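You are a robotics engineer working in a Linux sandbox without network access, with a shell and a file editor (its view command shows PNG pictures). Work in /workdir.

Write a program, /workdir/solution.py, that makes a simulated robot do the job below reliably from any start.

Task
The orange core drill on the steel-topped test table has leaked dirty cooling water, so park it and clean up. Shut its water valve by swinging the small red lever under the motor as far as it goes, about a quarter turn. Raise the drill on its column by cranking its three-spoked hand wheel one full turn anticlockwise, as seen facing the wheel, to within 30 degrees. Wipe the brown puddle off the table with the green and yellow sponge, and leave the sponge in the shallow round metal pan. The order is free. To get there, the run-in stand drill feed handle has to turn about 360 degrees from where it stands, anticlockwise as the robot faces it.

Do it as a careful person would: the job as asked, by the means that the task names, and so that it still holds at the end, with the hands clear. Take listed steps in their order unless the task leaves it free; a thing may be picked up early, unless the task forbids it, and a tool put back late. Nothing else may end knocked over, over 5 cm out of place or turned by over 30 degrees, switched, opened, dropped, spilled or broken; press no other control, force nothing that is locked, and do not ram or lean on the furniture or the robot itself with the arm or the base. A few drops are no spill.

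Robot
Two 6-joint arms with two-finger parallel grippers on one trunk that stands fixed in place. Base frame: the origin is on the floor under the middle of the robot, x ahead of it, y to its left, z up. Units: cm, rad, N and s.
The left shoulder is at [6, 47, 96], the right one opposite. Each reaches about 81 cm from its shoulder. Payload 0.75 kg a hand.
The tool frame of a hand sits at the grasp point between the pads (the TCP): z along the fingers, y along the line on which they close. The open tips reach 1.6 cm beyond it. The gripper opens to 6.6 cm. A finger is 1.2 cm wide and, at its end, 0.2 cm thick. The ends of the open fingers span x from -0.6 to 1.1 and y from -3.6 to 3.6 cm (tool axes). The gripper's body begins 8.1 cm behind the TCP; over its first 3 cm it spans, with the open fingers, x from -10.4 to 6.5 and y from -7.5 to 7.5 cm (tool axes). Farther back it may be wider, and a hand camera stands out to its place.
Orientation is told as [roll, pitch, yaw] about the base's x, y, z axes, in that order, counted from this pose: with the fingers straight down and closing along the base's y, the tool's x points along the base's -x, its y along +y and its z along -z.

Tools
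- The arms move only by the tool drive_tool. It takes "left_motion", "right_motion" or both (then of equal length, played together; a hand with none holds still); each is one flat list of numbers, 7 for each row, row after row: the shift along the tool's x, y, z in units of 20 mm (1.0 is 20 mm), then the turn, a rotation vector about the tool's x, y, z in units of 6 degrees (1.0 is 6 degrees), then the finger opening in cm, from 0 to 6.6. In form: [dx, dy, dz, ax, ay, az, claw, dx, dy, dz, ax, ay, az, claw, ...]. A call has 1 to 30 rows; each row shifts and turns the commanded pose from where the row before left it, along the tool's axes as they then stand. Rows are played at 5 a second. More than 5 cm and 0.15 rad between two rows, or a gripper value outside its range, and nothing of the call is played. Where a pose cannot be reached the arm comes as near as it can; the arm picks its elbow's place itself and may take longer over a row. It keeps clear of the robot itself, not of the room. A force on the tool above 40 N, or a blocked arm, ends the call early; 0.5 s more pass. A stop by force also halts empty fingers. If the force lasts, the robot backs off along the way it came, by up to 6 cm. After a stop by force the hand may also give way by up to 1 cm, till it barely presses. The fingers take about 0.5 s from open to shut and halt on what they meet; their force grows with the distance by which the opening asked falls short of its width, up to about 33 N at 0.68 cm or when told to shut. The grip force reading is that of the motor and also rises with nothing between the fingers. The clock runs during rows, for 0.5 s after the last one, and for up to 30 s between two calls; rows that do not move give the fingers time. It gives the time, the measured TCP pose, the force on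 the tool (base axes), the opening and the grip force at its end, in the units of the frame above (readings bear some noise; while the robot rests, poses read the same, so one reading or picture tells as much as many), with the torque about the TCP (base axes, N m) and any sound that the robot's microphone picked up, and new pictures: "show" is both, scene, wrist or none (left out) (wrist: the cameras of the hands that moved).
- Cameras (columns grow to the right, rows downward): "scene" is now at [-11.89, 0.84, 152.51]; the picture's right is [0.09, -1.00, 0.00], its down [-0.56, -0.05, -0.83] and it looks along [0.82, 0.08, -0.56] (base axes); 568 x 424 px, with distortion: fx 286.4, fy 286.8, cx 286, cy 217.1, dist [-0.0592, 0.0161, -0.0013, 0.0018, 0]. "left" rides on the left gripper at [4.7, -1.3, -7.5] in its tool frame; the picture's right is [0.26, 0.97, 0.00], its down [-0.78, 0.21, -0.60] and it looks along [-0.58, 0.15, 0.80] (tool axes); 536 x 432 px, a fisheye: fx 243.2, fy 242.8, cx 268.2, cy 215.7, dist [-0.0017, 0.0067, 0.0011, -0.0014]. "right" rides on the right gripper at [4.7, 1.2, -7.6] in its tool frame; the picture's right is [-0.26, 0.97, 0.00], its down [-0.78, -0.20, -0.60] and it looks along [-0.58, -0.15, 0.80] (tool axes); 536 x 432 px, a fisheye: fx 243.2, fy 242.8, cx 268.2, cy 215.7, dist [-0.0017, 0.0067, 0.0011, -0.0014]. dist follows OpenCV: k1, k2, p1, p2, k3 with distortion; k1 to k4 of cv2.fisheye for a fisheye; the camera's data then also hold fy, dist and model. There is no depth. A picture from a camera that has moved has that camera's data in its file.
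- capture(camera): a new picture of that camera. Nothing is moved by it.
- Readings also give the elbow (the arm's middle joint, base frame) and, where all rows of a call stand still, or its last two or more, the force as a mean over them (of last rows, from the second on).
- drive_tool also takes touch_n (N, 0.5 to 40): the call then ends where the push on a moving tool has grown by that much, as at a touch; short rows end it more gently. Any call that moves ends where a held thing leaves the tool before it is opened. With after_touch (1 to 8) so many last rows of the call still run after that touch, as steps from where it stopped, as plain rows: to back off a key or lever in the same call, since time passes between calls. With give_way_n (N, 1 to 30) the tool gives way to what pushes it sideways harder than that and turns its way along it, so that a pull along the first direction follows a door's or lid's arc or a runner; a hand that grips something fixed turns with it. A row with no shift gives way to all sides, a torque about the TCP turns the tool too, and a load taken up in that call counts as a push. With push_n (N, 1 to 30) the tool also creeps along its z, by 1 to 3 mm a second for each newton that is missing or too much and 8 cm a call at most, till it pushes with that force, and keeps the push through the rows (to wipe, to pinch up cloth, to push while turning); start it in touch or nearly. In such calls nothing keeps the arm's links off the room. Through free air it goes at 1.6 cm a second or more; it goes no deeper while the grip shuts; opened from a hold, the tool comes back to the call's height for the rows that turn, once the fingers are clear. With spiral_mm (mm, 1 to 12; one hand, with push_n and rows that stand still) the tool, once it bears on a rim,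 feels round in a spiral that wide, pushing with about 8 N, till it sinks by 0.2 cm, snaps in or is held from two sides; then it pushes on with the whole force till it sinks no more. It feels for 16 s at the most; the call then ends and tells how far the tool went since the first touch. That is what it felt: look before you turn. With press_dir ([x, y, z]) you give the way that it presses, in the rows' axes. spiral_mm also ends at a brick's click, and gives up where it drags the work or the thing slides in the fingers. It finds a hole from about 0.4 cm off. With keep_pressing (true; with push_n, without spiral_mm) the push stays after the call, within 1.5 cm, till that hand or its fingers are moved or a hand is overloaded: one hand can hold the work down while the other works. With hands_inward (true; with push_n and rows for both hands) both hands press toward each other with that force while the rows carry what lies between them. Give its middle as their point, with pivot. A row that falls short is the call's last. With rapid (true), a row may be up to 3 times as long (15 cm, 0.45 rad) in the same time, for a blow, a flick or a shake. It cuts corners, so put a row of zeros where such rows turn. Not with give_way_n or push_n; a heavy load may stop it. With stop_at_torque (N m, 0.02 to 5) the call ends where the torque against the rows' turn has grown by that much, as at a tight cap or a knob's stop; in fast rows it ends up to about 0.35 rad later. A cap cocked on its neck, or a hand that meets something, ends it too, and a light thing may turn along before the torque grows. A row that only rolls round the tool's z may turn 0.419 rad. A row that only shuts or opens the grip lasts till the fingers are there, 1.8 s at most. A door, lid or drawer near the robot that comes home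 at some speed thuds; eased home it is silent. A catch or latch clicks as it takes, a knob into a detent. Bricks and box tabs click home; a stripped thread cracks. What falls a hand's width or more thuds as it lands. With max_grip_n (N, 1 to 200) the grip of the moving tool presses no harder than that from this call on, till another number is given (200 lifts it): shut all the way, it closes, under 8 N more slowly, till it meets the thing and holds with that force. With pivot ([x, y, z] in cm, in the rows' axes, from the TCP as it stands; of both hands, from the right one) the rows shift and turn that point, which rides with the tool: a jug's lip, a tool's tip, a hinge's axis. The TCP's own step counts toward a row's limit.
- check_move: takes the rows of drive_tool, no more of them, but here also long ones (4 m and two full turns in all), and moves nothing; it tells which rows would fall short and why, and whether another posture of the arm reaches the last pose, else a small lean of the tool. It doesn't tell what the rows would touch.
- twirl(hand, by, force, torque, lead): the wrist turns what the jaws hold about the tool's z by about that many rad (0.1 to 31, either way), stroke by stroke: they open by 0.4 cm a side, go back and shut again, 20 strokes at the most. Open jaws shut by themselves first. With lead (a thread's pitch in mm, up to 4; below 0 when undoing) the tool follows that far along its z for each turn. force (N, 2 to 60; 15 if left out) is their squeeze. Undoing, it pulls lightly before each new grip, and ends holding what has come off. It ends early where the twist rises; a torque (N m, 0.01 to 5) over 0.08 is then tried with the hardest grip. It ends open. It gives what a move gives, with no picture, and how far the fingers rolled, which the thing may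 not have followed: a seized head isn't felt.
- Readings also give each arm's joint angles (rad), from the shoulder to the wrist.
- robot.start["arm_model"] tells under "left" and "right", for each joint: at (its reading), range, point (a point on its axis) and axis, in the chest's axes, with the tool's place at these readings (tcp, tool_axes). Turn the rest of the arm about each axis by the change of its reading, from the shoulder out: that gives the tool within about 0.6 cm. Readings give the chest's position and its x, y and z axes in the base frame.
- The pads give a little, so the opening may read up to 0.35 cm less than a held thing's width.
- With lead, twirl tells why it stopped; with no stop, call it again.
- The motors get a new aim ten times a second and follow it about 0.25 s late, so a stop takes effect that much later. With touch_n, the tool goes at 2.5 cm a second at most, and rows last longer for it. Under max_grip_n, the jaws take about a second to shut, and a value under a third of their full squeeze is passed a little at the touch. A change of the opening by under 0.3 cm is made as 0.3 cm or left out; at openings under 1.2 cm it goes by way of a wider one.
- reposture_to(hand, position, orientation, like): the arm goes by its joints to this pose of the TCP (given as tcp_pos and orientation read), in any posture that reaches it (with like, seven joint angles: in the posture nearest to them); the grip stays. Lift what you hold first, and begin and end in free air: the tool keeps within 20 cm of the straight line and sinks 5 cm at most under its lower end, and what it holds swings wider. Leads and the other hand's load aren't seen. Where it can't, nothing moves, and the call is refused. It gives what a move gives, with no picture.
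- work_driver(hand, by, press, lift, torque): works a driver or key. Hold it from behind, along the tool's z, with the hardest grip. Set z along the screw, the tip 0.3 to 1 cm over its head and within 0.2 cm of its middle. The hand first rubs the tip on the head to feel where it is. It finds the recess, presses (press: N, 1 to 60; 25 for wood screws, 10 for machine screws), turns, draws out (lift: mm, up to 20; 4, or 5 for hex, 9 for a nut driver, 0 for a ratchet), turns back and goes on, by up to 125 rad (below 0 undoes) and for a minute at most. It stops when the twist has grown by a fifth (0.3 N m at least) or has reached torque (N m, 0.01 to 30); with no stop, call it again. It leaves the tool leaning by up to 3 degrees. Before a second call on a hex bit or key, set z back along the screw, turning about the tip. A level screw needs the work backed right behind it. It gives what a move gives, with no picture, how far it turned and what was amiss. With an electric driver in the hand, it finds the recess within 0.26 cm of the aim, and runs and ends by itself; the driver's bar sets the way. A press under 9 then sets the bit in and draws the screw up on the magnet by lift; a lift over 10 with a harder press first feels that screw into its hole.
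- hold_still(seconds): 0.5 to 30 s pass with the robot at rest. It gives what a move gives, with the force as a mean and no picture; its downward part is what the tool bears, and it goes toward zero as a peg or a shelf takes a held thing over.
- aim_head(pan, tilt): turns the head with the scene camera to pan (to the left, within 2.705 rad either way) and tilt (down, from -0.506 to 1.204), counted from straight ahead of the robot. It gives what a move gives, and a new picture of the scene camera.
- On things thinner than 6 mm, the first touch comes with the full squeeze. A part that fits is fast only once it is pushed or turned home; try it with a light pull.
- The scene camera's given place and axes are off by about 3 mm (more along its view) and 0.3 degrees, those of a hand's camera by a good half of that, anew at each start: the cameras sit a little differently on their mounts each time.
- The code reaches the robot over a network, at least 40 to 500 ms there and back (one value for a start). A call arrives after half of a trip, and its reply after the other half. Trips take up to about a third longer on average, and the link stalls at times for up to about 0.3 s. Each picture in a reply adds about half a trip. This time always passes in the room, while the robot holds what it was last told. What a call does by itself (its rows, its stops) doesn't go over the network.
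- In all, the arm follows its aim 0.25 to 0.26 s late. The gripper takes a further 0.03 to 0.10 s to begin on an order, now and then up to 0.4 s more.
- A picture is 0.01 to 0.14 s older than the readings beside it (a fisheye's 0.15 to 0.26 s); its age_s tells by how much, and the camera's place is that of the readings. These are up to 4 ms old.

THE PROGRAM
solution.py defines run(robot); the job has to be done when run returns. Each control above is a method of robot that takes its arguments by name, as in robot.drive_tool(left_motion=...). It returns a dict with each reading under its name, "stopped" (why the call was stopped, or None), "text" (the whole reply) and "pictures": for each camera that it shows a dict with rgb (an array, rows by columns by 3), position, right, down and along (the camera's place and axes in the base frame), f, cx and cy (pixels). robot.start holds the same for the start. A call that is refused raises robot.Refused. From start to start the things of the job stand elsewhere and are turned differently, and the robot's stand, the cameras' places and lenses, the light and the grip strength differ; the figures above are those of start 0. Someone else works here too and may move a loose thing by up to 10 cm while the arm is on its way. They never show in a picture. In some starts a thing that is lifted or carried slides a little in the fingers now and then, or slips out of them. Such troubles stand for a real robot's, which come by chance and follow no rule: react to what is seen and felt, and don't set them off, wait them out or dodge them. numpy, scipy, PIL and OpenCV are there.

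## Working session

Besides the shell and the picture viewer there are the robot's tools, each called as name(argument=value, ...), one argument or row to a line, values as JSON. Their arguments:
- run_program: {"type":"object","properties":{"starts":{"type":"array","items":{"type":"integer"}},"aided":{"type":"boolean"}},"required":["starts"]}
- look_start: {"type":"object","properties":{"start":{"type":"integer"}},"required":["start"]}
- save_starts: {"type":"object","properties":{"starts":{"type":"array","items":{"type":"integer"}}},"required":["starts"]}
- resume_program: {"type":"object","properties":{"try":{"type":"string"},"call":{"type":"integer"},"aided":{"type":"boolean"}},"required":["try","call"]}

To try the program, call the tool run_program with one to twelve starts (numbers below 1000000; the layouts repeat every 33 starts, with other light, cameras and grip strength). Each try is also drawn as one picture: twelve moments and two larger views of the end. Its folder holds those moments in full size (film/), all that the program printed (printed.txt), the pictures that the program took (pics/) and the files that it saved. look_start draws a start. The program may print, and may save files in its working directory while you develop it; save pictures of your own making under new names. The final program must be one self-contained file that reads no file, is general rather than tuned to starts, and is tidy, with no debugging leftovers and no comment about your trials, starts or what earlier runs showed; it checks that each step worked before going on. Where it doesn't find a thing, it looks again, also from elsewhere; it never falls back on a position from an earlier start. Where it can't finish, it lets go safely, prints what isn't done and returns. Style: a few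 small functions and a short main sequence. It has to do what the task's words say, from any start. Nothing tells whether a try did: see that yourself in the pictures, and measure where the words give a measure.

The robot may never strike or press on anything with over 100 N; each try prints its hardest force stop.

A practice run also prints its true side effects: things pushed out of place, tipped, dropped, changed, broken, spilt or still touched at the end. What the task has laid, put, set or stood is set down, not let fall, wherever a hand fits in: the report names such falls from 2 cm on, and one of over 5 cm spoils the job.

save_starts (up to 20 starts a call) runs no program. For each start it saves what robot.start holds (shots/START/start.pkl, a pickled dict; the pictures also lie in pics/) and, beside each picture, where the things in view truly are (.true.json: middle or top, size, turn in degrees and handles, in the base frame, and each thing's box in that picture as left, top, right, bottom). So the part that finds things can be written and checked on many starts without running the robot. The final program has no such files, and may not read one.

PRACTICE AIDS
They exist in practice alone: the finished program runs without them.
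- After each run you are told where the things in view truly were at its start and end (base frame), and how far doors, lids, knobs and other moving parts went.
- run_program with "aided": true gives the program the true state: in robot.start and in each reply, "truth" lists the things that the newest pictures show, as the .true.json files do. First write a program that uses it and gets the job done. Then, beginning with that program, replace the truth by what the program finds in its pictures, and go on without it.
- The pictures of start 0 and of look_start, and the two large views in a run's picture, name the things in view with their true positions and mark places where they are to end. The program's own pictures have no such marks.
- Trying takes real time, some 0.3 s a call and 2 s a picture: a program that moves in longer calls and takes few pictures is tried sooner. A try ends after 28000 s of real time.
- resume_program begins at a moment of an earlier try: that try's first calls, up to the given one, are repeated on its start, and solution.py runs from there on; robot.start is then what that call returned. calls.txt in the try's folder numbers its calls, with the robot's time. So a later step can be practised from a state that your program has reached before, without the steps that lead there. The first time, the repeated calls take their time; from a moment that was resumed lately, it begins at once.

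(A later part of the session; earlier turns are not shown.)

View /workdir/pics/m.png

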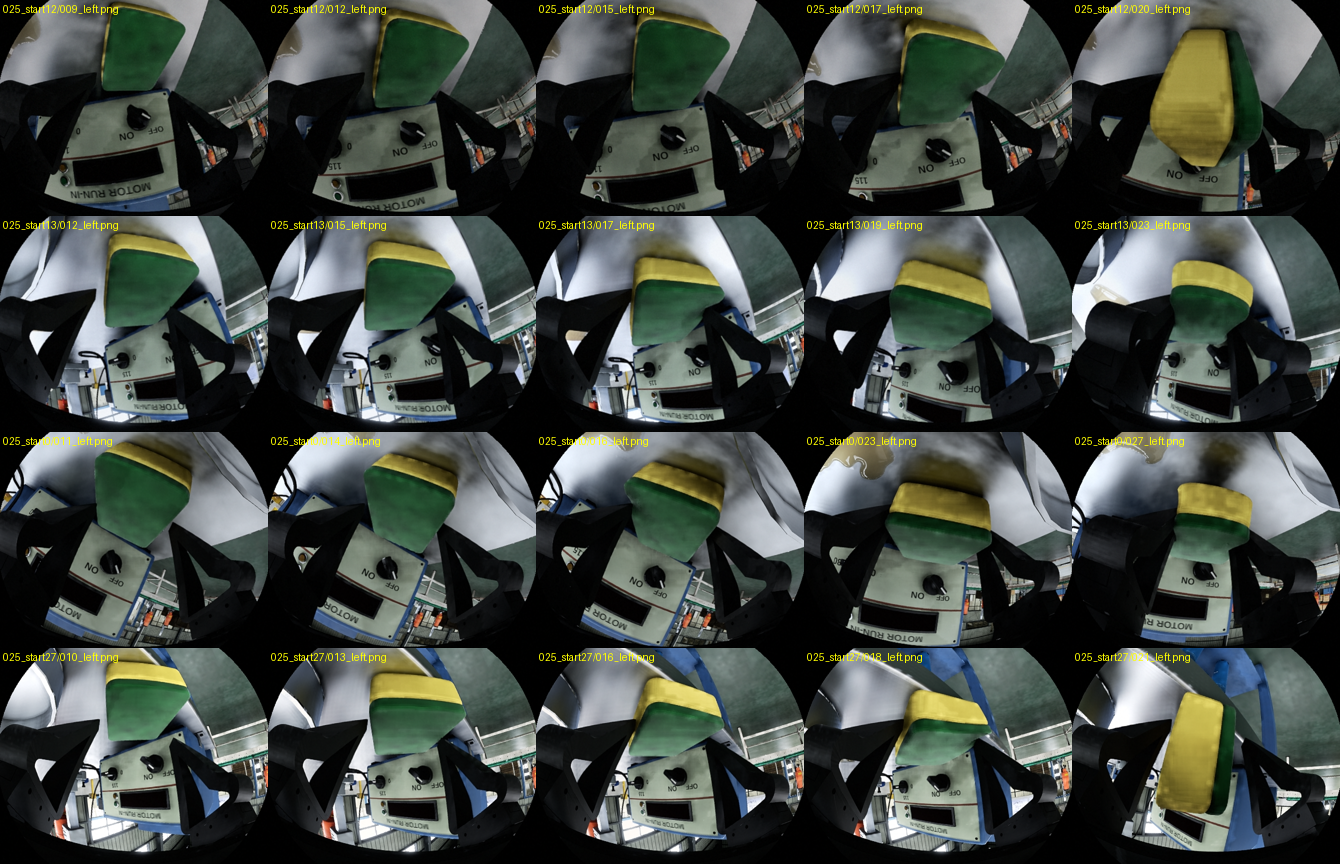

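```bash
cd /workdir; wc -l src/*.py; cat src/p1_base.py src/p2_arm.py
```

```text
  165 src/p1_base.py
  202 src/p2_arm.py
  106 src/p3_see.py
  103 src/p4_drill.py
   73 src/p5_valve.py
   53 src/p6_table.py
  101 src/p7_sponge.py
  170 src/p8_clean.py
  973 total
"""Park the core drill (wheel and valve), wipe up its leak and leave the sponge in the pan.

Units are cm, rad and N. Poses are 4x4 matrices in the bench frame: its origin is on the floor under the
hand wheel's shaft, x runs along that shaft into the bench, y to the left and z up.
"""
import cv2
import numpy as np
from scipy.ndimage import map_coordinates
from scipy.optimize import least_squares
from scipy.sparse.csgraph import dijkstra
from scipy.spatial.transform import Rotation

X, Y, Z = 0, 1, 2
DEG = np.pi / 180
inv, norm = np.linalg.inv, np.linalg.norm


class Failed(Exception):
    """A step could not be done."""


# ---------------------------------------------------------------- geometry

def turn(axis, angle):
    """Rotations about one axis, one for each angle."""
    T = np.tile(np.eye(4), np.shape(angle) + (1, 1))
    i, j = (axis + 1) % 3, (axis + 2) % 3
    T[..., i, i] = T[..., j, j] = np.cos(angle)
    T[..., j, i], T[..., i, j] = np.sin(angle), -np.sin(angle)
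    return T


def xyz(x=0.0, y=0.0, z=0.0):
    return np.stack(np.broadcast_arrays(x, y, z), -1).astype(float)


def shift(by):
    T = np.tile(np.eye(4), np.shape(by)[:-1] + (1, 1))
    T[..., :3, 3] = by
    return T


def spin(vector):
    T = np.eye(4)
    T[:3, :3] = Rotation.from_rotvec(vector).as_matrix()
    return T


def twist(T):
    """The rotation vector of a pose."""
    return Rotation.from_matrix(T[..., :3, :3]).as_rotvec()


def place(T):
    return T[..., :3, 3]


def carry(T, points):
    """Points (n, 3) given in the frames T."""
    return points @ T[..., :3, :3].swapaxes(-1, -2) + T[..., None, :3, 3]


def unit(vectors):
    return vectors / norm(vectors, axis=-1, keepdims=True)


def frame(origin, z, about_y):
    """Frames with that z axis and a y axis as near the given one as can be."""
    x = unit(np.cross(about_y, z))
    T = shift(origin + 0 * x)
    T[..., :3, :3] = np.stack(np.broadcast_arrays(x, np.cross(unit(z), x), unit(z)), -1)
    return T


def wrap(angle, period):
    return (angle + period / 2) % period - period / 2


def grid(*ranges):
    """All combinations of the values, as one flat array for each range."""
    return [g.ravel() for g in np.meshgrid(*ranges, indexing="ij")]


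def between(A, B, step):
    """Poses on the straight way from A to B, about step cm apart."""
    w = twist(inv(A) @ B)
    n = int(max(norm(place(B) - place(A)), 32 * norm(w)) / step) + 1
    return [shift((place(B) - place(A)) * s) @ A @ spin(w * s) for s in np.arange(1, n + 1) / n]


# ---------------------------------------------------------------- the bench and what stands on it

TOP = 72.0
NEAR, FAR, RIGHT, LEFT = -29.7, 32.4, -62.6, 61.4
HUB_Z, RISE = 108.5, 8.8 / (2 * np.pi)
GRIP = shift(xyz(-11.9, 0, 15.5)) @ turn(Y, -12 * DEG)
PIVOT = xyz(-1.6, -8.8, 94.2)
LEVER_OPEN, LEVER_SHUT = 10 * DEG, 90 * DEG
SPONGE = xyz(9.4, 6.35, 3.2)
PAN_RADIUS, PAN_HEIGHT = 7.0, 3.0

# Solids are boxes (x from, x to, y from, y to, z from, z to) grown by a radius.
FIXTURES = np.array([
    [NEAR, FAR, RIGHT, LEFT, 0, TOP, 0],  # table
    [0, 22, 34, 58.5, TOP, 89.5, 0],  # control box
    [-1.0, 0, 52.1, 52.1, 77.8, 77.8, 1.8],  # power switch
    [-1.0, 0, 40.4, 40.4, 77.8, 77.8, 1.8],  # volts dial
    [3, 16, 24, 32.5, TOP, 93, 0],  # socket and plug
    [24, FAR, 20, 58, TOP, 106, 0],  # back board
    [-2, 25, 10, 31, TOP, 75, 0],  # cord
    [-8, 8, -9.5, 9.5, TOP, 80, 0],  # foot of the stand
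    [-3, 3, 1.5, 8.5, TOP, 155, 0],  # column
    [-3, 25, -58, -17, TOP, 82, 0],  # goggles and ear muffs
])
CARRIAGE = np.array([
    [-4.5, 4.5, -6, 13, 99, 119, 0],  # slide and its lock
    [-3, 3, -5, 1, 110, 125, 0],  # switch
    [0, 0, -13.5, -13.5, 103, 126, 7],  # motor
    [0, 0, -13.8, -13.8, 93.3, 97, 3.3],  # neck
    [0, 0, -13.8, -13.8, 86, 91, 1.5],  # spindle
    [-8.5, -4, 0, 0, HUB_Z, HUB_Z, 1.8],  # hub
])
TRUNK = np.array([[-40, 17.5, -60.5, 60.5, 78, 83.3, 0], [-14, 6, 42, 52, 83, 91, 0],
                  [-14, 6, -52, -42, 83, 91, 0], [-30, -8, -12, 12, 83, 160, 0]])


def balls(centres, radius):
    return np.c_[np.repeat(centres, 2, axis=1), np.broadcast_to(radius, len(centres))]


def gap(points, solids):
    """The distance from each point to the nearest solid."""
    beyond = np.maximum(solids[:, 0:6:2] - points[..., None, :], points[..., None, :] - solids[:, 1:6:2])
    return (norm(np.maximum(beyond, 0), axis=-1) + np.minimum(beyond.max(-1), 0) - solids[:, 6]).min(-1)


class Bench:
    """Where the bench stands, and how far its wheel has been turned."""

    def __init__(self, pose, mount=np.eye(4)):
        self.pose, self.mount = pose, mount
        self.turned = 0.0
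        self.pan = self.sponge = self.puddle = None

    def carriage(self, turned=None):
        return shift(xyz(z=RISE * (self.turned if turned is None else turned)))

    def spoke(self, index, turned):
        """The frame of a spoke's grip: z outward along the spoke, y the way that raises the drill."""
        angle = 120 * DEG * index + turned
        return shift(xyz(z=HUB_Z)) @ self.carriage(turned) @ turn(X, -angle) @ GRIP

    def solids(self, turned=None, without=()):
        turned = self.turned if turned is None else turned
        found = [FIXTURES, CARRIAGE + RISE * turned * np.array([0, 0, 0, 0, 1, 1, 0])]
        along = np.array([-11.5, -9, -6.5, -4.5, -2.5, -0.5, 1.7])
        found += [balls(carry(self.spoke(i, turned), xyz(z=along)), 1.2) for i in range(3) if i not in without]
        if self.pan is not None and "pan" not in without:
            round_ = np.arange(0, 360, 18) * DEG
            found.append(balls(self.pan + xyz(PAN_RADIUS * np.cos(round_), PAN_RADIUS * np.sin(round_), 2.4), 0.7))
        if self.sponge is not None and "sponge" not in without:
            found.append(balls(carry(self.sponge, xyz(*grid([-3, 0, 3], [-1.5, 1.5]))), 1.7))
        return np.vstack(found)


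# ---------------------------------------------------------------- arms

ELBOW, FOREARM, HAND = xyz(6, 0, 30), 30.0, 20.0
LOW = np.array([-175, -104, 2, -175, -105, -175]) * DEG
HIGH = np.array([175, 70, 178, 175, 126, 175]) * DEG
STIFFNESS = np.array([190, 160, 260, 70, 120, 50]) * 100.0
LAG_UP, LAG_DOWN = np.array([[0.1, -0.5, 0.25, 0, 0, 0], [-0.15, -1.7, -0.6, 0, 0, 0]]) * DEG
SWEEP = np.array([60, 60, 45, 15, 20, 10])
ROOM = 3.5
WIDE = 6.6
TIP = shift(xyz(0.25, 0, 1.6))
BACK, STAND_OFF, REACH = shift(xyz(z=[-7, -5, HAND]))


def links(q):
    """The frames of the upper arm, the forearm and the tool, seen from the shoulder."""
    upper = turn(Z, q[..., 0]) @ turn(Y, q[..., 1])
    fore = upper @ shift(ELBOW) @ turn(Y, q[..., 2])
    wrist = fore @ shift(xyz(z=FOREARM)) @ turn(Z, q[..., 3]) @ turn(Y, q[..., 4]) @ turn(Z, q[..., 5])
    return upper, fore, wrist @ shift(xyz(z=HAND))


def slack(q):
    """How far postures keep from the joints' ends, a stretched elbow, a straight wrist and the waist's axis."""
    ends = np.minimum(q - LOW - np.array([0, 0, 30, 0, 0, 0]) * DEG, HIGH - q).min(-1)
    outreach = norm(place(links(q)[2] @ inv(REACH))[..., :2], axis=-1)
    return np.nan_to_num(np.min([ends, np.abs(q[..., 4]) - 8 * DEG, outreach * 1.5 * DEG], 0), nan=-1.0)


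def hand_balls(opening, side):
    """Balls (x, y, z, radius) that cover a hand, in its tool frame."""
    z = np.array([1.1, 0, -1.3, -2.8, -4.5, -6.5])
    thick = np.minimum(0.2 + 0.5 * (1.6 - z), 4)
    fingers = [np.c_[xyz(0.25, s * (opening + thick) / 2, z), np.maximum(thick / 2, 0.5)] for s in (-1, 1)]
    rail = [[0, y, -9.8, 2.2] for y in (-5.8, -3, 0, 3, 5.8)]
    rest = [[4.7, -1.3 * side, -8.3, 2.1], [-8, 0, -10.7, 3.0], [-4.5, 0, -12.5, 2.2],
            [0, 0, -13, 3.3], [0, 0, -16.5, 3.3], [0, 0, -20, 3.3]]
    return np.vstack(fingers + [rail, rest])


class Arm:
    """One arm: its kinematics, its clearance from the bench, and the pose that it was last told."""

    def __init__(self, robot, bench, name):
        self.robot, self.bench, self.name = robot, bench, name
        self.side = 1 if name == "left" else -1
        self.signs = np.array([-self.side, 1, 1, -self.side, 1, -self.side])
        shoulder = np.add(robot.start["chest position"], robot.start["arm_model"][name]["point"][1])
        self.shoulder = inv(bench.pose) @ shift(shoulder)
        self.claw = WIDE
        self.read(robot.start)
        self.aim, self.home = self.pose, self.q

    def read(self, reply):
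        tilt = Rotation.from_euler("xyz", reply[self.name + "_orientation"]).as_rotvec()
        self.pose = inv(self.bench.pose) @ shift(reply[self.name + "_tcp_pos"]) @ spin(tilt) @ turn(Y, np.pi)
        self.q = np.delete(reply[self.name + "_joint angles"], 2) * self.signs
        self.opening, self.stopped = reply[self.name + "_opening"], reply["stopped"]
        self.reply = reply

    def tool(self, q):
        return self.shoulder @ links(q)[2]

    def joints(self, poses, way=None):
        """Joint angles for tool poses, the wrist bent that way (1, -1 or as now); NaN where out of reach."""
        way = way or np.copysign(1, self.q[4])
        T = inv(self.shoulder) @ poses
        x, y, z = np.moveaxis(place(T) - HAND * T[..., :3, Z], -1, 0)
        upper, offset = norm(ELBOW), np.arctan2(ELBOW[X], ELBOW[Z])
        cosine = (x * x + y * y + z * z - upper ** 2 - FOREARM ** 2) / (2 * upper * FOREARM)
        bend = np.arccos(np.where(np.abs(cosine) <= 1, cosine, np.nan))
        waist = np.arctan2(y, x)
        lean = np.arctan2(np.hypot(x, y), z) - np.arctan2(FOREARM * np.sin(bend), upper + FOREARM * np.cos(bend))
        W = way * turn(Y, -lean - bend) @ turn(Z, -waist) @ T
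        wrist = way * np.arccos(np.clip(way * W[..., 2, 2], -1, 1))
        return np.stack([waist, lean - offset, bend + offset, np.arctan2(W[..., 1, 2], W[..., 0, 2]),
                         wrist, np.arctan2(W[..., 2, 1], -W[..., 2, 0])], -1)

    def straining(self, pose, force):
        """The aim that makes the soft joints push with this force while the tool is held at the pose."""
        q = self.joints(pose)
        levers = (place(self.tool(q + 1e-4 * np.eye(6))) - place(self.tool(q))) / 1e-4
        return self.tool(q + levers @ force / STIFFNESS)

    def clearance(self, q, solids, opening, beyond=2.0):
        """The room round the arm in each posture; what lies beyond that depth in the tool may touch."""
        upper, fore, tool = (self.shoulder @ T for T in links(q))
        hand = hand_balls(opening, self.side)
        hand = hand[hand[:, Z] < beyond]
        points = np.concatenate([carry(upper, xyz([0, 0, 0, 6], 0, [18, 24, 30, 30])),
                                 carry(fore, xyz(z=[5, 10, 15, 20, 25])), carry(tool, hand[:, :3])], -2)
        radii = np.r_[np.full(9, 3.8), hand[:, 3]]
        own = np.minimum(gap(carry(self.bench.pose, points), TRUNK), norm(points - place(self.shoulder), axis=-1) - 6)
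        return (np.minimum(gap(points, solids), own) - radii).min(-1)

    def ease(self, paths, way=None):
        """The postures along each path of poses, and the least slack on it (below 0: cannot be followed)."""
        q = self.joints(paths, way)
        smooth = np.abs(np.diff(q, axis=-2)).max((-1, -2), initial=0) < 60 * DEG
        return q, np.where(smooth, slack(q).min(-1), -1.0)

    def rate(self, paths, solids, opening, beyond=2.0, way=None):
        """How freely each path can be followed: 1 with ease and room to spare, 0 or less not at all."""
        q, spare = self.ease(paths, way)
        room = np.full(len(paths), -1.0)
        for k in np.flatnonzero(spare > 0):
            room[k] = self.clearance(q[k], solids, opening, beyond).min()
        margins = np.clip([spare / (25 * DEG), room / 2.5], -1, 1)
        return margins.min(0) * (0.8 + 0.2 * margins.max(0))

    def route(self, goal, solids):
        """The postures on the shortest way to the goal, among random ones, that keeps clear of the solids."""
        def room(q):
            return self.clearance(q, solids, self.claw)

        def free(a, b):
            q = np.linspace(a, b, int(np.abs(b - a) @ SWEEP / 2.5) + 2)
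            wanted = [spare - 0.3 + 0.15 * norm(place(self.tool(q)) - end, axis=-1) for end, spare in ends]
            return (room(q) >= np.minimum(ROOM, np.minimum(*wanted))).all()

        ends = [(place(self.tool(q)), room(q)) for q in (self.q, goal)]
        random = np.random.default_rng(0)
        vias = self.q + random.uniform(size=(600, 1)) * (goal - self.q)
        vias += random.uniform(0.05, 0.6, (600, 1)) * random.normal(size=(600, 6))
        nodes = np.vstack([self.q, goal, vias[(slack(vias) > 0) & (room(vias) > ROOM)]])
        length = (norm((nodes[:, None] - nodes) * SWEEP, axis=-1) + 10) ** 1.2
        for _ in range(600):
            before, way = dijkstra(length, indices=1, return_predecessors=True)[1], [0]
            if before[0] < 0:
                break
            while way[-1] != 1:
                way.append(before[way[-1]])
            blocked = [(a, b) for a, b in zip(way, way[1:]) if not free(nodes[a], nodes[b])]
            if not blocked:
                return nodes[way]
            for a, b in blocked:
                length[a, b] = length[b, a] = np.inf
        raise Failed(f"no free way for the {self.name} arm")

    def play(self, poses, claw=None, **options):
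        """Drives the tool through the poses, one row each. Tells whether it ran without a stop."""
        self.claw = self.claw if claw is None else claw
        for first in range(0, len(poses), 30):
            rows = []
            for pose in poses[first:first + 30]:
                step = inv(self.aim) @ pose
                rows += [*place(step) / 2, *twist(step) / (6 * DEG), self.claw]
                self.aim = pose
            self.read(self.robot.drive_tool(**{self.name + "_motion": [float(v) for v in rows]}, **options))
            if self.stopped:
                self.aim = self.pose
                return False
        return True

    def glide(self, *goals, step=1.5, **options):
        """Straight moves from one pose to the next."""
        legs = zip((self.aim,) + goals, goals)
        return self.play([pose for a, b in legs for pose in between(a, b, step)], **options)

    def grip(self, claw):
        self.play([self.aim] * 3, claw)

    def pointing(self, goal):
        """The aim that brings the tool to the goal's place by swinging the hand about the wrist."""
        reach = place(REACH @ inv(self.pose) @ goal)
        return self.aim @ inv(REACH) @ spin(np.cross([0, 0, 1], unit(reach))) @ shift(xyz(z=norm(reach)))

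    def move(self, goal, within=0.3, step=1.2):
        """Brings the tool itself to the goal, making up for the joints' sag and friction."""
        target = self.joints(goal)
        for _ in range(6):
            off, miss = place(inv(self.pose) @ goal), target - self.q
            askew = np.abs(miss[3:]).max() > 8 * DEG
            if norm(off) < within and not askew:
                return True
            if abs(off[Z]) < within and norm(off) < 1 and not askew:
                aim = self.pointing(goal)
            else:
                lag = np.nan_to_num(self.joints(self.aim) - self.q)
                lag = np.where(miss > 0.2 * DEG, np.maximum(lag, LAG_UP), lag)
                aim = self.tool(target + np.where(miss < -0.2 * DEG, np.minimum(lag, LAG_DOWN), lag))
            if not norm(place(aim) - place(goal)) < 5 or not self.glide(aim, step=step):
                break
        return norm(place(goal) - place(self.pose)) < 2 * within

    def travel(self, goal, way=None, without=()):
        """Goes through free air to a pose."""
        target = self.joints(goal, way)
        for _ in range(3):
            vias = self.route(target, self.bench.solids(without=without))
            poses = self.tool(np.vstack([np.linspace(a, b, 300) for a, b in zip(vias, vias[1:])]))
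            steps = inv(poses[:-1]) @ poses[1:]
            rows = np.cumsum(np.maximum(norm(place(steps), axis=1) / 3.5, norm(twist(steps), axis=1) / 0.13))
            chosen = np.searchsorted(rows, np.linspace(0, rows[-1], int(rows[-1]) + 2)[1:])
            if self.glide(*poses[chosen + 1], step=4.5) and np.abs(self.q - target).max() < 15 * DEG:
                return
            self.aim = self.pose
        raise Failed(f"the {self.name} arm did not get where it was sent")

    def go_home(self):
        if np.abs(self.q - self.home).max() > 5 * DEG:
            self.travel(self.tool(self.home), 1)
```

```bash
cd /workdir; cat src/p3_see.py src/p6_table.py
```

```text
# ---------------------------------------------------------------- seeing

class View:
    """A picture with the pose of its camera, in the given frame."""

    def __init__(self, picture, base=np.eye(4), mount=np.eye(4)):
        self.picture, self.rgb = picture, picture["rgb"].astype(np.float32)
        given = np.eye(4)
        given[:3] = np.transpose([picture[key] for key in ("right", "down", "along", "position")])
        self.pose = inv(base) @ given @ mount

    def colours(self, points):
        """The colour seen toward each point; NaN where that is outside the picture."""
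        p, k = self.picture, self.picture["dist"]
        x, y, z = np.moveaxis((points - place(self.pose)) @ self.pose[:3, :3], -1, 0)
        off = np.arctan2(np.hypot(x, y), z)
        if p["model"] == "fisheye":
            scale = np.polyval([k[3], k[2], k[1], k[0], 1], off ** 2) * off / (np.hypot(x, y) + 1e-9)
            u, v = x * scale, y * scale
        else:
            x, y = x / np.maximum(z, 1e-3), y / np.maximum(z, 1e-3)
            r2 = x * x + y * y
            scale = np.polyval([k[4], k[1], k[0], 1], r2)
            u = x * scale + 2 * k[2] * x * y + k[3] * (r2 + 2 * x * x)
            v = y * scale + 2 * k[3] * x * y + k[2] * (r2 + 2 * y * y)
        at = np.where(off < 62 * DEG, [p["fy"] * v + p["cy"], p["f"] * u + p["cx"]], -9)
        return np.stack([map_coordinates(self.rgb[..., c], at, order=1, cval=np.nan) for c in range(3)], -1)


def patches(view, plane, test):
    """The points of each patch of the plane whose colour passes the test, filled out to its hull; largest first."""
    mask = np.uint8(test(*np.moveaxis(view.colours(plane), -1, 0)))
    outlines = cv2.findContours(cv2.morphologyEx(mask, cv2.MORPH_OPEN, np.ones((5, 5))), cv2.RETR_EXTERNAL,
                                cv2.CHAIN_APPROX_SIMPLE)[0]
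    return sorted((plane[cv2.fillConvexPoly(0 * mask, cv2.convexHull(o), 1) > 0] for o in outlines), key=len)[::-1]


def oblong(points):
    """The middle, the long way, the length and the width of a flat, four-sided patch."""
    middle, ways = points.mean(0), np.linalg.eigh(np.cov(points.T))[1][:, 1:]
    a, b, c, _ = cv2.boxPoints(cv2.minAreaRect(np.float32((points - middle) @ ways))) @ ways.T
    sides = unit(np.array(sorted([a - b, c - b], key=norm, reverse=True)))
    return middle, sides[0], *np.sqrt(12) * (points @ sides.T).std(0)


def scene_view(robot, bench):
    return View(robot.capture(camera="scene")["pictures"]["scene"], bench.pose, bench.mount)


def hand_view(arm):
    return View(arm.robot.capture(camera=arm.name)["pictures"][arm.name], arm.bench.pose)


def table_edges():
    """Points along the free edges of the table top, and the way inward from each."""
    sides = [((NEAR, RIGHT), (NEAR, LEFT), (1, 0)), ((FAR, RIGHT), (FAR, 15), (-1, 0)),
             ((NEAR, RIGHT), (FAR, RIGHT), (0, 1)), ((NEAR, LEFT), (0, LEFT), (0, -1))]
    rows = np.array([[*p, TOP, *inward, 0] for a, b, inward in sides
                     for p in np.linspace(a, b, int(norm(np.subtract(a, b))))[2:-2]])
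    return rows[:, :3], rows[:, 3:]


def rough_bench(view):
    """x, y and yaw of the bench, from the outline of its bright top seen from above."""
    edge, inward = table_edges()
    floor = xyz(*np.meshgrid(np.arange(-100, 200), np.arange(-150, 150), indexing="ij"), TOP)
    above = np.nan_to_num(np.clip(view.colours(floor).min(-1), 60, 160), nan=110)
    matches = []
    for yaw in np.arange(-80, 81, 2) * DEG:
        outline = np.zeros((151, 151), np.float32)
        for depth in (-3, -1.5, 1.5, 3):
            cells = np.round(carry(turn(Z, yaw), edge + depth * inward)).astype(int) + 75
            np.add.at(outline, (cells[:, X], cells[:, Y]), np.sign(depth))
        match = cv2.filter2D(above, -1, outline)
        matches.append((match.max(), *floor.reshape(-1, 3)[match.argmax(), :2], yaw))
    return max(matches)[1:]


def fit_bench(picture):
    """The bench, with the error of the scene camera's mount fitted to the table's edges; None if not seen."""
    edge, inward = table_edges()
    given = View(picture).pose

    def guess(x):
        tilt = spin(x[3] * given[:3, X] + x[4] * np.cross(given[:3, X], [0, 0, 1]))
        true = shift(place(given) + xyz(z=x[5])) @ tilt @ shift(-place(given)) @ given
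        return Bench(shift(xyz(*x[:2])) @ turn(Z, x[2]), inv(given) @ true)

    def misfit(x):
        bench = guess(x)
        camera = inv(bench.pose) @ given @ bench.mount
        normal = np.cross(edge - place(camera), np.cross(inward, [0, 0, 1]))
        off = (normal * (rays @ camera[:3, :3].T)).sum(1) / norm(normal, axis=1) / norm(rays, axis=1)
        return np.r_[off[sharp] * picture["f"] / 0.5, x[3:] / [0.008, 0.008, 0.6]]

    x = np.r_[rough_bench(View(picture)), 0, 0, 0]
    for reach in (3, 1.5, 1.5):
        view = View(picture, guess(x).pose, guess(x).mount)
        across = edge[:, None] + np.arange(-reach - 0.3, reach + 0.3, 0.05)[:, None] * inward[:, None]
        light = view.colours(across).min(-1)
        rise = np.nan_to_num(light[:, 12:] - light[:, :-12])
        sharp = rise.max(1) > 35
        rays = carry(inv(view.pose), across[np.arange(len(edge)), rise.argmax(1) + 6])
        fit = least_squares(misfit, x, loss="cauchy")
        x = fit.x
    return guess(x) if (np.abs(fit.fun[:-3]) < 2).sum() > 0.4 * len(edge) else None
# ---------------------------------------------------------------- finding the sponge, the pan and the puddle

def front_of_table(z, step):
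    return xyz(*np.meshgrid(np.arange(NEAR - 4, 3, step), np.arange(10, LEFT + 6, step), indexing="ij"), z)


def is_green(red, green, blue):
    return (2 * green - red - blue > 0.48 * green + 7) & (green > 1.25 * red)


def is_yellow(red, green, blue):
    return (np.minimum(red, green) > 1.6 * blue + 12) & (green < 1.15 * red) & (green > 0.7 * red)


def seen_sponge(view):
    """The frame of the sponge, x along it, from its green top; None if not seen."""
    for points in patches(view, front_of_table(TOP + SPONGE[Z], 0.1), is_green):
        middle, along, length, width = oblong(points)
        sponge, sight = turn(Z, np.arctan2(along[Y], along[X])), middle - place(view.pose)
        across = unit(np.cross(sight, [0, 0, 1]))
        scale = norm(across @ sponge[:3, :3] * SPONGE) / (np.sqrt(12) * (points @ across).std())
        print('   sponge %.2f x %.2f scale %.2f' % (length, width, scale), middle, 'yaw %.0f' % (wrap(np.arctan2(along[Y], along[X]), np.pi) / DEG))
        if 0.7 < scale < 1.25 and 8.4 < length * scale < 12.5 and 5.6 < width * scale < 9:
            return shift(middle + sight * (scale - 1) * (norm(sight) < 25) - xyz(z=SPONGE[Z] / 2)) @ sponge
    return None


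def seen_pan(view, heights=(0,)):
    """The middle of the pan's floor, from its bright rim, tried at these heights; None if not seen."""
    found, round_ = [], np.arange(0, 360, 6) * DEG
    for height in heights:
        plane = front_of_table(TOP + PAN_HEIGHT + height, 0.2)
        light, match = np.log(view.colours(plane).min(-1) + 20), 0
        for way in np.c_[np.sin(round_), np.cos(round_)]:
            inner, rim, outer = (cv2.warpAffine(light, np.c_[np.eye(2), way * (PAN_RADIUS + off) / 0.2],
                                                light.shape[::-1], borderValue=np.nan) for off in (-0.7, -0.15, 0.4))
            match += np.nan_to_num(np.clip([rim - inner, rim - outer], -0.12, 0.12).mean(0) / 0.12) / len(round_)
        best = plane.reshape(-1, 3)[match.argmax()]
        found.append((match.max(), match[norm(plane - best, axis=-1) > 2].max(), *best - xyz(z=PAN_HEIGHT)))
    match, rival, *middle = max(found)
    print('   pan', np.array(middle), 'match %.2f rival %.2f' % (match, rival))
    return np.array(middle) if match > 0.25 else None


def seen_stains(view):
    """The patches of the table top that are tinted brown, largest first; the sponge's yellow is left out."""
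    plane = front_of_table(TOP, 0.15)
    red, _, blue = np.moveaxis(view.colours(plane), -1, 0)
    steel = (gap(plane + xyz(z=3), FIXTURES) > 2.9) & (gap(plane, FIXTURES[:1]) < 0.1) & (red > 70)
    tint = (red - blue) / (red + 20)
    tint -= np.median(tint[steel])
    foam = cv2.dilate(np.uint8((tint > 0.47) & (red > 70)), np.ones((25, 25))) > 0
    return patches(view, plane, lambda *_: steel & ~foam & (tint > 0.09))
```

```bash
cd /workdir; cat src/p7_sponge.py src/p8_clean.py
```

```text
# ---------------------------------------------------------------- planning the work with the sponge

PINCH, SPREAD, CARRY, SHOVE = 3.6, 4.0, 4.6, 1.9
CORNER = shift(xyz(0.85, 0, 1.6))
ALL_ROUND = np.arange(0, 360, 10) * DEG
OUTLINE = xyz(*grid(np.linspace(-4.6, 4.6, 5), np.linspace(-3.1, 3.1, 4)), 1.2)


def lifted(poses, height):
    return shift(xyz(z=height)) @ poses


def holding(tilt):
    """The pose of a tool that holds the sponge by its sides, in the sponge's frame."""
    return shift(xyz(-0.5, 0, -0.95)) @ turn(Y, np.pi - tilt) @ inv(CORNER)


def hooking(tilt, side):
    """Poses in the sponge's frame: one finger comes down beside it while the other stays above, then both are down."""
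    finger = shift(xyz(y=side * 3.4))
    tips = shift(xyz(-0.5, side * 4.0, [2.6, 0.5, -0.95])) @ turn(X, -side * np.array([17, 17, 0]) * DEG)
    poses = tips @ turn(Y, np.pi - tilt) @ inv(CORNER @ finger)
    return np.r_[[poses[0] @ STAND_OFF], poses]


def sweeping(arm, sponges):
    """How far a turn of the waist by one radian carries a sponge along its own y axis."""
    return (np.cross([0, 0, 1], place(sponges) - place(arm.shoulder)) * sponges[..., :3, Y]).sum(-1)


def pressing(yaw, tilt):
    """The poses of a tool whose fingertips rest on the sponge's top, in the sponge's frame."""
    return turn(Z, yaw) @ shift(xyz(0.5, 0, SPONGE[Z] / 2)) @ turn(Y, np.pi - tilt) @ inv(TIP)


def sponge_room(bench, paths):
    """The least room round the sponge on each path of frames."""
    return gap(carry(paths, OUTLINE), bench.solids(without=["sponge"])).min((-1, -2))


def lanes(puddle, yaw):
    """Frames of a sponge that goes sideways over the near part of the puddle and back over the far part."""
    seen = carry(turn(Z, -yaw), puddle)
    (near, right, _), (far, left, _) = seen.min(0) + xyz(3.0, -0.5), seen.max(0) - xyz(3.0, 0.8)
    return turn(Z, yaw) @ shift(xyz([near, near, far, far], [right, left, left, right], TOP + SPONGE[Z] / 2))


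def plan_wipe(arm, tilt):
    """The worth and the frames of the best way to wipe."""
    options = np.array([lanes(arm.bench.puddle, yaw) for yaw in ALL_ROUND])
    worth = arm.rate(options @ holding(tilt), arm.bench.solids(without=["sponge"]), PINCH, beyond=-2)
    worth += 0.1 * np.minimum(sponge_room(arm.bench, options), 0)
    return worth.max(), options[worth.argmax()]


def plan_lay(arm, tilt):
    """The worth and the frame of the best way to lay the sponge in the pan, turning the joints little."""
    options = shift(arm.bench.pan + xyz(z=SPONGE[Z] / 2 + 0.3)) @ turn(Z, ALL_ROUND)
    paths = np.stack([lifted(options, CARRY), options], 1) @ holding(tilt)
    worth = arm.rate(paths, arm.bench.solids(without=["sponge"]), WIDE, beyond=-3)
    best = np.argmax(np.minimum(worth, 0.7) - 0.1 * norm(twist(inv(arm.pose) @ paths[:, 0]), axis=1))
    return worth[best], options[best]


def plan_holds(arm, sponges):
    """For each frame of the sponge: the worth, the end, the tilt and the first finger of the best way to take it."""
    bench, plans = arm.bench, []
    onward = shift((bench.puddle.mean(0) - place(sponges))[:, None] * xyz(1, 1) * xyz(*[[0, 0, 0.2, 0.4]] * 3))
    free = (sponge_room(bench, lifted(onward @ sponges[:, None], [2, CARRY, CARRY, CARRY])) + 0.5) / 2
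    square = 3 * np.abs(sweeping(arm, sponges)) / norm(place(sponges - arm.shoulder)[:, :2], axis=1) - 1.6
    for tilt in np.arange(15, 36, 5) * DEG:
        later = min(plan_wipe(arm, tilt)[0], plan_lay(arm, tilt)[0])
        for end, side in zip(*grid([0, np.pi], [-1, 1])):
            shoved = sponges[:, None] @ turn(Z, end) @ shift(xyz(y=side * np.array([0, 0, 0, -SHOVE])))
            pick = arm.rate(shoved @ hooking(tilt, side), bench.solids(without=["sponge"]), WIDE, beyond=-2)
            pick = np.min([pick, free, square, (sponge_room(bench, shoved) + 1.5) / 2], 0)
            pick -= 0.1 * np.maximum(place(shoved)[:, -1, Y] - (LEFT - 3), 0)
            plans.append(np.broadcast_arrays(np.minimum(pick, 3 * later) * 0.8 + 0.2 * np.minimum(pick, later), end, tilt, side))
    plans = np.array(plans)
    return plans[plans[:, 0].argmax(0), :, np.arange(len(sponges))]


def plan_nudge(arm):
    """The frames in which the sponge is slid and turned to where it is easier to take, and the tool's pose on it."""
    bench = arm.bench
    x, y, yaw = grid([-2.5, -1.2, 0, 1.2], np.arange(-9, 4, 3), np.arange(-75, 76, 15) * DEG)
    shifts = shift(xyz(x, y)[:, None] * np.array([0, 0.4, 0.7, 0.9, 1])[:, None])
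    paths = shifts @ bench.sponge @ turn(Z, yaw[:, None] * np.array([0, 0.1, 0.4, 0.7, 1]))
    clear = sponge_room(bench, paths) > min(0.3, sponge_room(bench, bench.sponge[None]) - 0.1)
    clear &= place(paths)[:, -1, Y] < max(LEFT - 4, place(bench.sponge)[Y] + 0.1)
    paths, effort = paths[clear], norm([2 * x, y, 4 * yaw], axis=0)[clear]
    worth = np.clip(plan_holds(arm, paths[:, -1])[:, 0], 0, 0.65)
    worth -= 0.012 * effort + 0.03 * (worth < 0.2) * norm(place(paths[:, -1]) - bench.puddle.mean(0), axis=1)
    presses = pressing(*grid(ALL_ROUND, [25 * DEG, 35 * DEG, 45 * DEG]))
    for k in np.argsort(-worth)[:40]:
        poses = np.concatenate([paths[k, :1] @ presses[:, None] @ STAND_OFF, paths[k] @ presses[:, None]], 1)
        ease = arm.rate(poses, bench.solids(without=["sponge"]), SPREAD, beyond=-1)
        if ease.max() > 0.1:
            print('   nudge', np.array([x[clear][k], y[clear][k], yaw[clear][k] / DEG]), 'worth %.2f press %.2f' % (worth[k], ease.max()))
            return paths[k], presses[ease.argmax()]
    raise Failed("the sponge is out of reach")
# ---------------------------------------------------------------- cleaning up

def lookouts(arm):
    """Takes the arm home, then to places over the table, and gives the pictures that can be had from each."""
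    for spot in (None, xyz(-14, 50, TOP), xyz(-20, 38, TOP), xyz(-10, 58, TOP)):
        if spot is None:
            arm.go_home()
        else:
            poses = shift(spot) @ pressing(*grid(ALL_ROUND, [0, 15 * DEG, 30 * DEG])) @ shift(xyz(z=-20))
            arm.travel(poses[arm.rate(poses[:, None], arm.bench.solids(), WIDE).argmax()])
        yield scene_view(arm.robot, arm.bench)
        yield hand_view(arm)


def survey(arm):
    """Finds where the sponge and the pan are now."""
    sponge = pan = None
    for view in lookouts(arm):
        sponge = seen_sponge(view) if sponge is None else sponge
        pan = seen_pan(view) if pan is None else pan
        if sponge is not None and pan is not None:
            arm.bench.sponge, arm.bench.pan = sponge, pan
            return
    raise Failed(f"the {'sponge' if sponge is None else 'pan'} was not found")


def is_dirty(arm):
    """Whether brown water is seen where the puddle is or was."""
    stains = seen_stains(scene_view(arm.robot, arm.bench))
    if arm.bench.puddle is None:
        if not stains:
            raise Failed("the puddle was not found")
        arm.bench.puddle = stains[0]
    print('   stains', [(len(s), s.mean(0)[:2].round()) for s in stains])
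    return sum((gap(stain, balls(arm.bench.puddle[::25], 0)) < 1.5).sum() for stain in stains) > 50


def approach(arm, sponge, looks):
    """Comes to the sponge through these poses in its frame, and gives that frame as the arm's camera tells it."""
    arm.travel(lifted(sponge @ looks[0], 1))
    for look in looks:
        arm.move(sponge @ look, 0.4)
        seen = seen_sponge(hand_view(arm))
        if seen is None or norm(place(seen - sponge)) > 4.5:
            raise Failed("the sponge is no longer where it was")
        yaw = wrap(twist(inv(sponge) @ seen)[Z], np.pi)
        print('   step', place(seen - sponge), yaw / DEG)
        if abs(yaw) > 15 * DEG:
            raise Failed("the sponge is no longer as it was")
        sponge = shift(place(seen - sponge)) @ sponge @ turn(Z, yaw)
    return sponge


def nudge(arm):
    """Slides and turns the sponge under the fingertips."""
    frames, press = plan_nudge(arm)
    felt = approach(arm, frames[0], [press @ STAND_OFF])
    path = shift(place(felt - frames[0])) @ frames @ press
    arm.grip(SPREAD)
    arm.move(lifted(path[0], 0.5), 0.4)
    arm.glide(*lifted(path, -1.7), step=0.8)
    arm.move(lifted(arm.pose, 4), 1.0)


def check_hold(arm):
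    print('   grip', arm.reply[arm.name + "_grip_force"], arm.opening)
    if arm.reply[arm.name + "_grip_force"] < 4.5:
        raise Failed("the sponge is not held")


def take(arm, end, tilt, side):
    """Grips the sponge. The jaws barely span it, so the lower finger first shoves it out from under the other.

    Gives the shift from where things are to where the arm reckons them."""
    sponge, hook = arm.bench.sponge @ turn(Z, end), hooking(tilt, side)
    felt = approach(arm, sponge, hook[:2])
    arm.move(felt @ hook[2], 0.25)
    hand_view(arm)
    first, whole = arm.shoulder @ turn(Z, -side * SHOVE * np.array([0.7, 1]) / sweeping(arm, felt)) @ inv(arm.shoulder)
    aim = arm.aim
    arm.glide(first @ aim, step=0.4)
    hand_view(arm)
    arm.glide(lifted(whole @ aim, -1.4), step=0.4)
    hand_view(arm)
    arm.move(whole @ felt @ hook[3], 0.3)
    hand_view(arm)
    arm.grip(PINCH)
    check_hold(arm)
    return shift(place(felt - sponge))


def ferry(arm, goal):
    """Carries the held sponge to over the goal, just high enough to pass the pan's rim."""
    above = lifted(goal, CARRY)
    start = lifted(arm.pose, place(above - arm.pose)[Z])
    for pose in [start] + between(start, above, 7):
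        arm.move(pose, 0.7)
        check_hold(arm)


def wipe(arm, path):
    ferry(arm, path[0])
    arm.move(path[0], 0.5)
    arm.glide(*lifted(np.r_[path, path], -1.3), step=1.2)
    check_hold(arm)


def over_pan(arm, tilt, error):
    """Carries the sponge over the pan, wherever that is seen now, and gives the tool's pose for laying it in."""
    bench = arm.bench
    for _ in range(3):
        goal = error @ plan_lay(arm, tilt)[1] @ holding(tilt)
        ferry(arm, goal)
        pan = seen_pan(hand_view(arm), place(error)[Z] + np.array([-1, -0.5, 0, 0.5, 1]))
        pan = seen_pan(scene_view(arm.robot, bench)) if pan is None else pan - place(error)
        if pan is None:
            break
        moved = (pan - bench.pan) * xyz(1, 1)
        print('   moved', moved)
        bench.pan = bench.pan + moved
        if norm(moved) < 3:
            return shift(moved) @ goal
    raise Failed("the pan was not found")


def use_sponge(arm, dirty, end, tilt, side):
    """Takes the sponge, wipes until the table is clean and lays the sponge in the pan, or else back on the table."""
    error = take(arm, end, tilt, side)
    path = error @ plan_wipe(arm, tilt)[1] @ holding(tilt)
    try:
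        for _ in range(3):
            if dirty:
                wipe(arm, path)
            goal = over_pan(arm, tilt, error)
            dirty = is_dirty(arm)
            if not dirty:
                break
    except Failed:
        ferry(arm, path[0])
        arm.move(path[0])
        raise
    arm.move(lifted(goal, CARRY), 0.4)
    arm.move(lifted(goal, -0.2), 0.3)


def let_go(arm):
    if arm.claw < WIDE:
        arm.grip(WIDE)
        arm.move(arm.pose @ STAND_OFF, 0.8)


def clean_up(arm):
    bench, trouble = arm.bench, "the table is not clean, or the sponge not in the pan"
    for attempt in range(9):
        survey(arm)
        dirty = is_dirty(arm) or gap(bench.puddle, balls(place(bench.sponge)[None], 4)).min() < 0
        if not dirty and norm((place(bench.sponge) - bench.pan)[:2]) < 3:
            return
        worth, *hold = plan_holds(arm, bench.sponge[None])[0]
        print('   hold', worth, np.array(hold) / [DEG, DEG, 1])
        try:
            if worth < max(0.35 - 0.08 * attempt, 0.05):
                nudge(arm)
            else:
                use_sponge(arm, dirty, *hold)
        except Failed as failure:
            print('   FAILED', failure)
            trouble = failure
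        let_go(arm)
    raise Failed(trouble)
```

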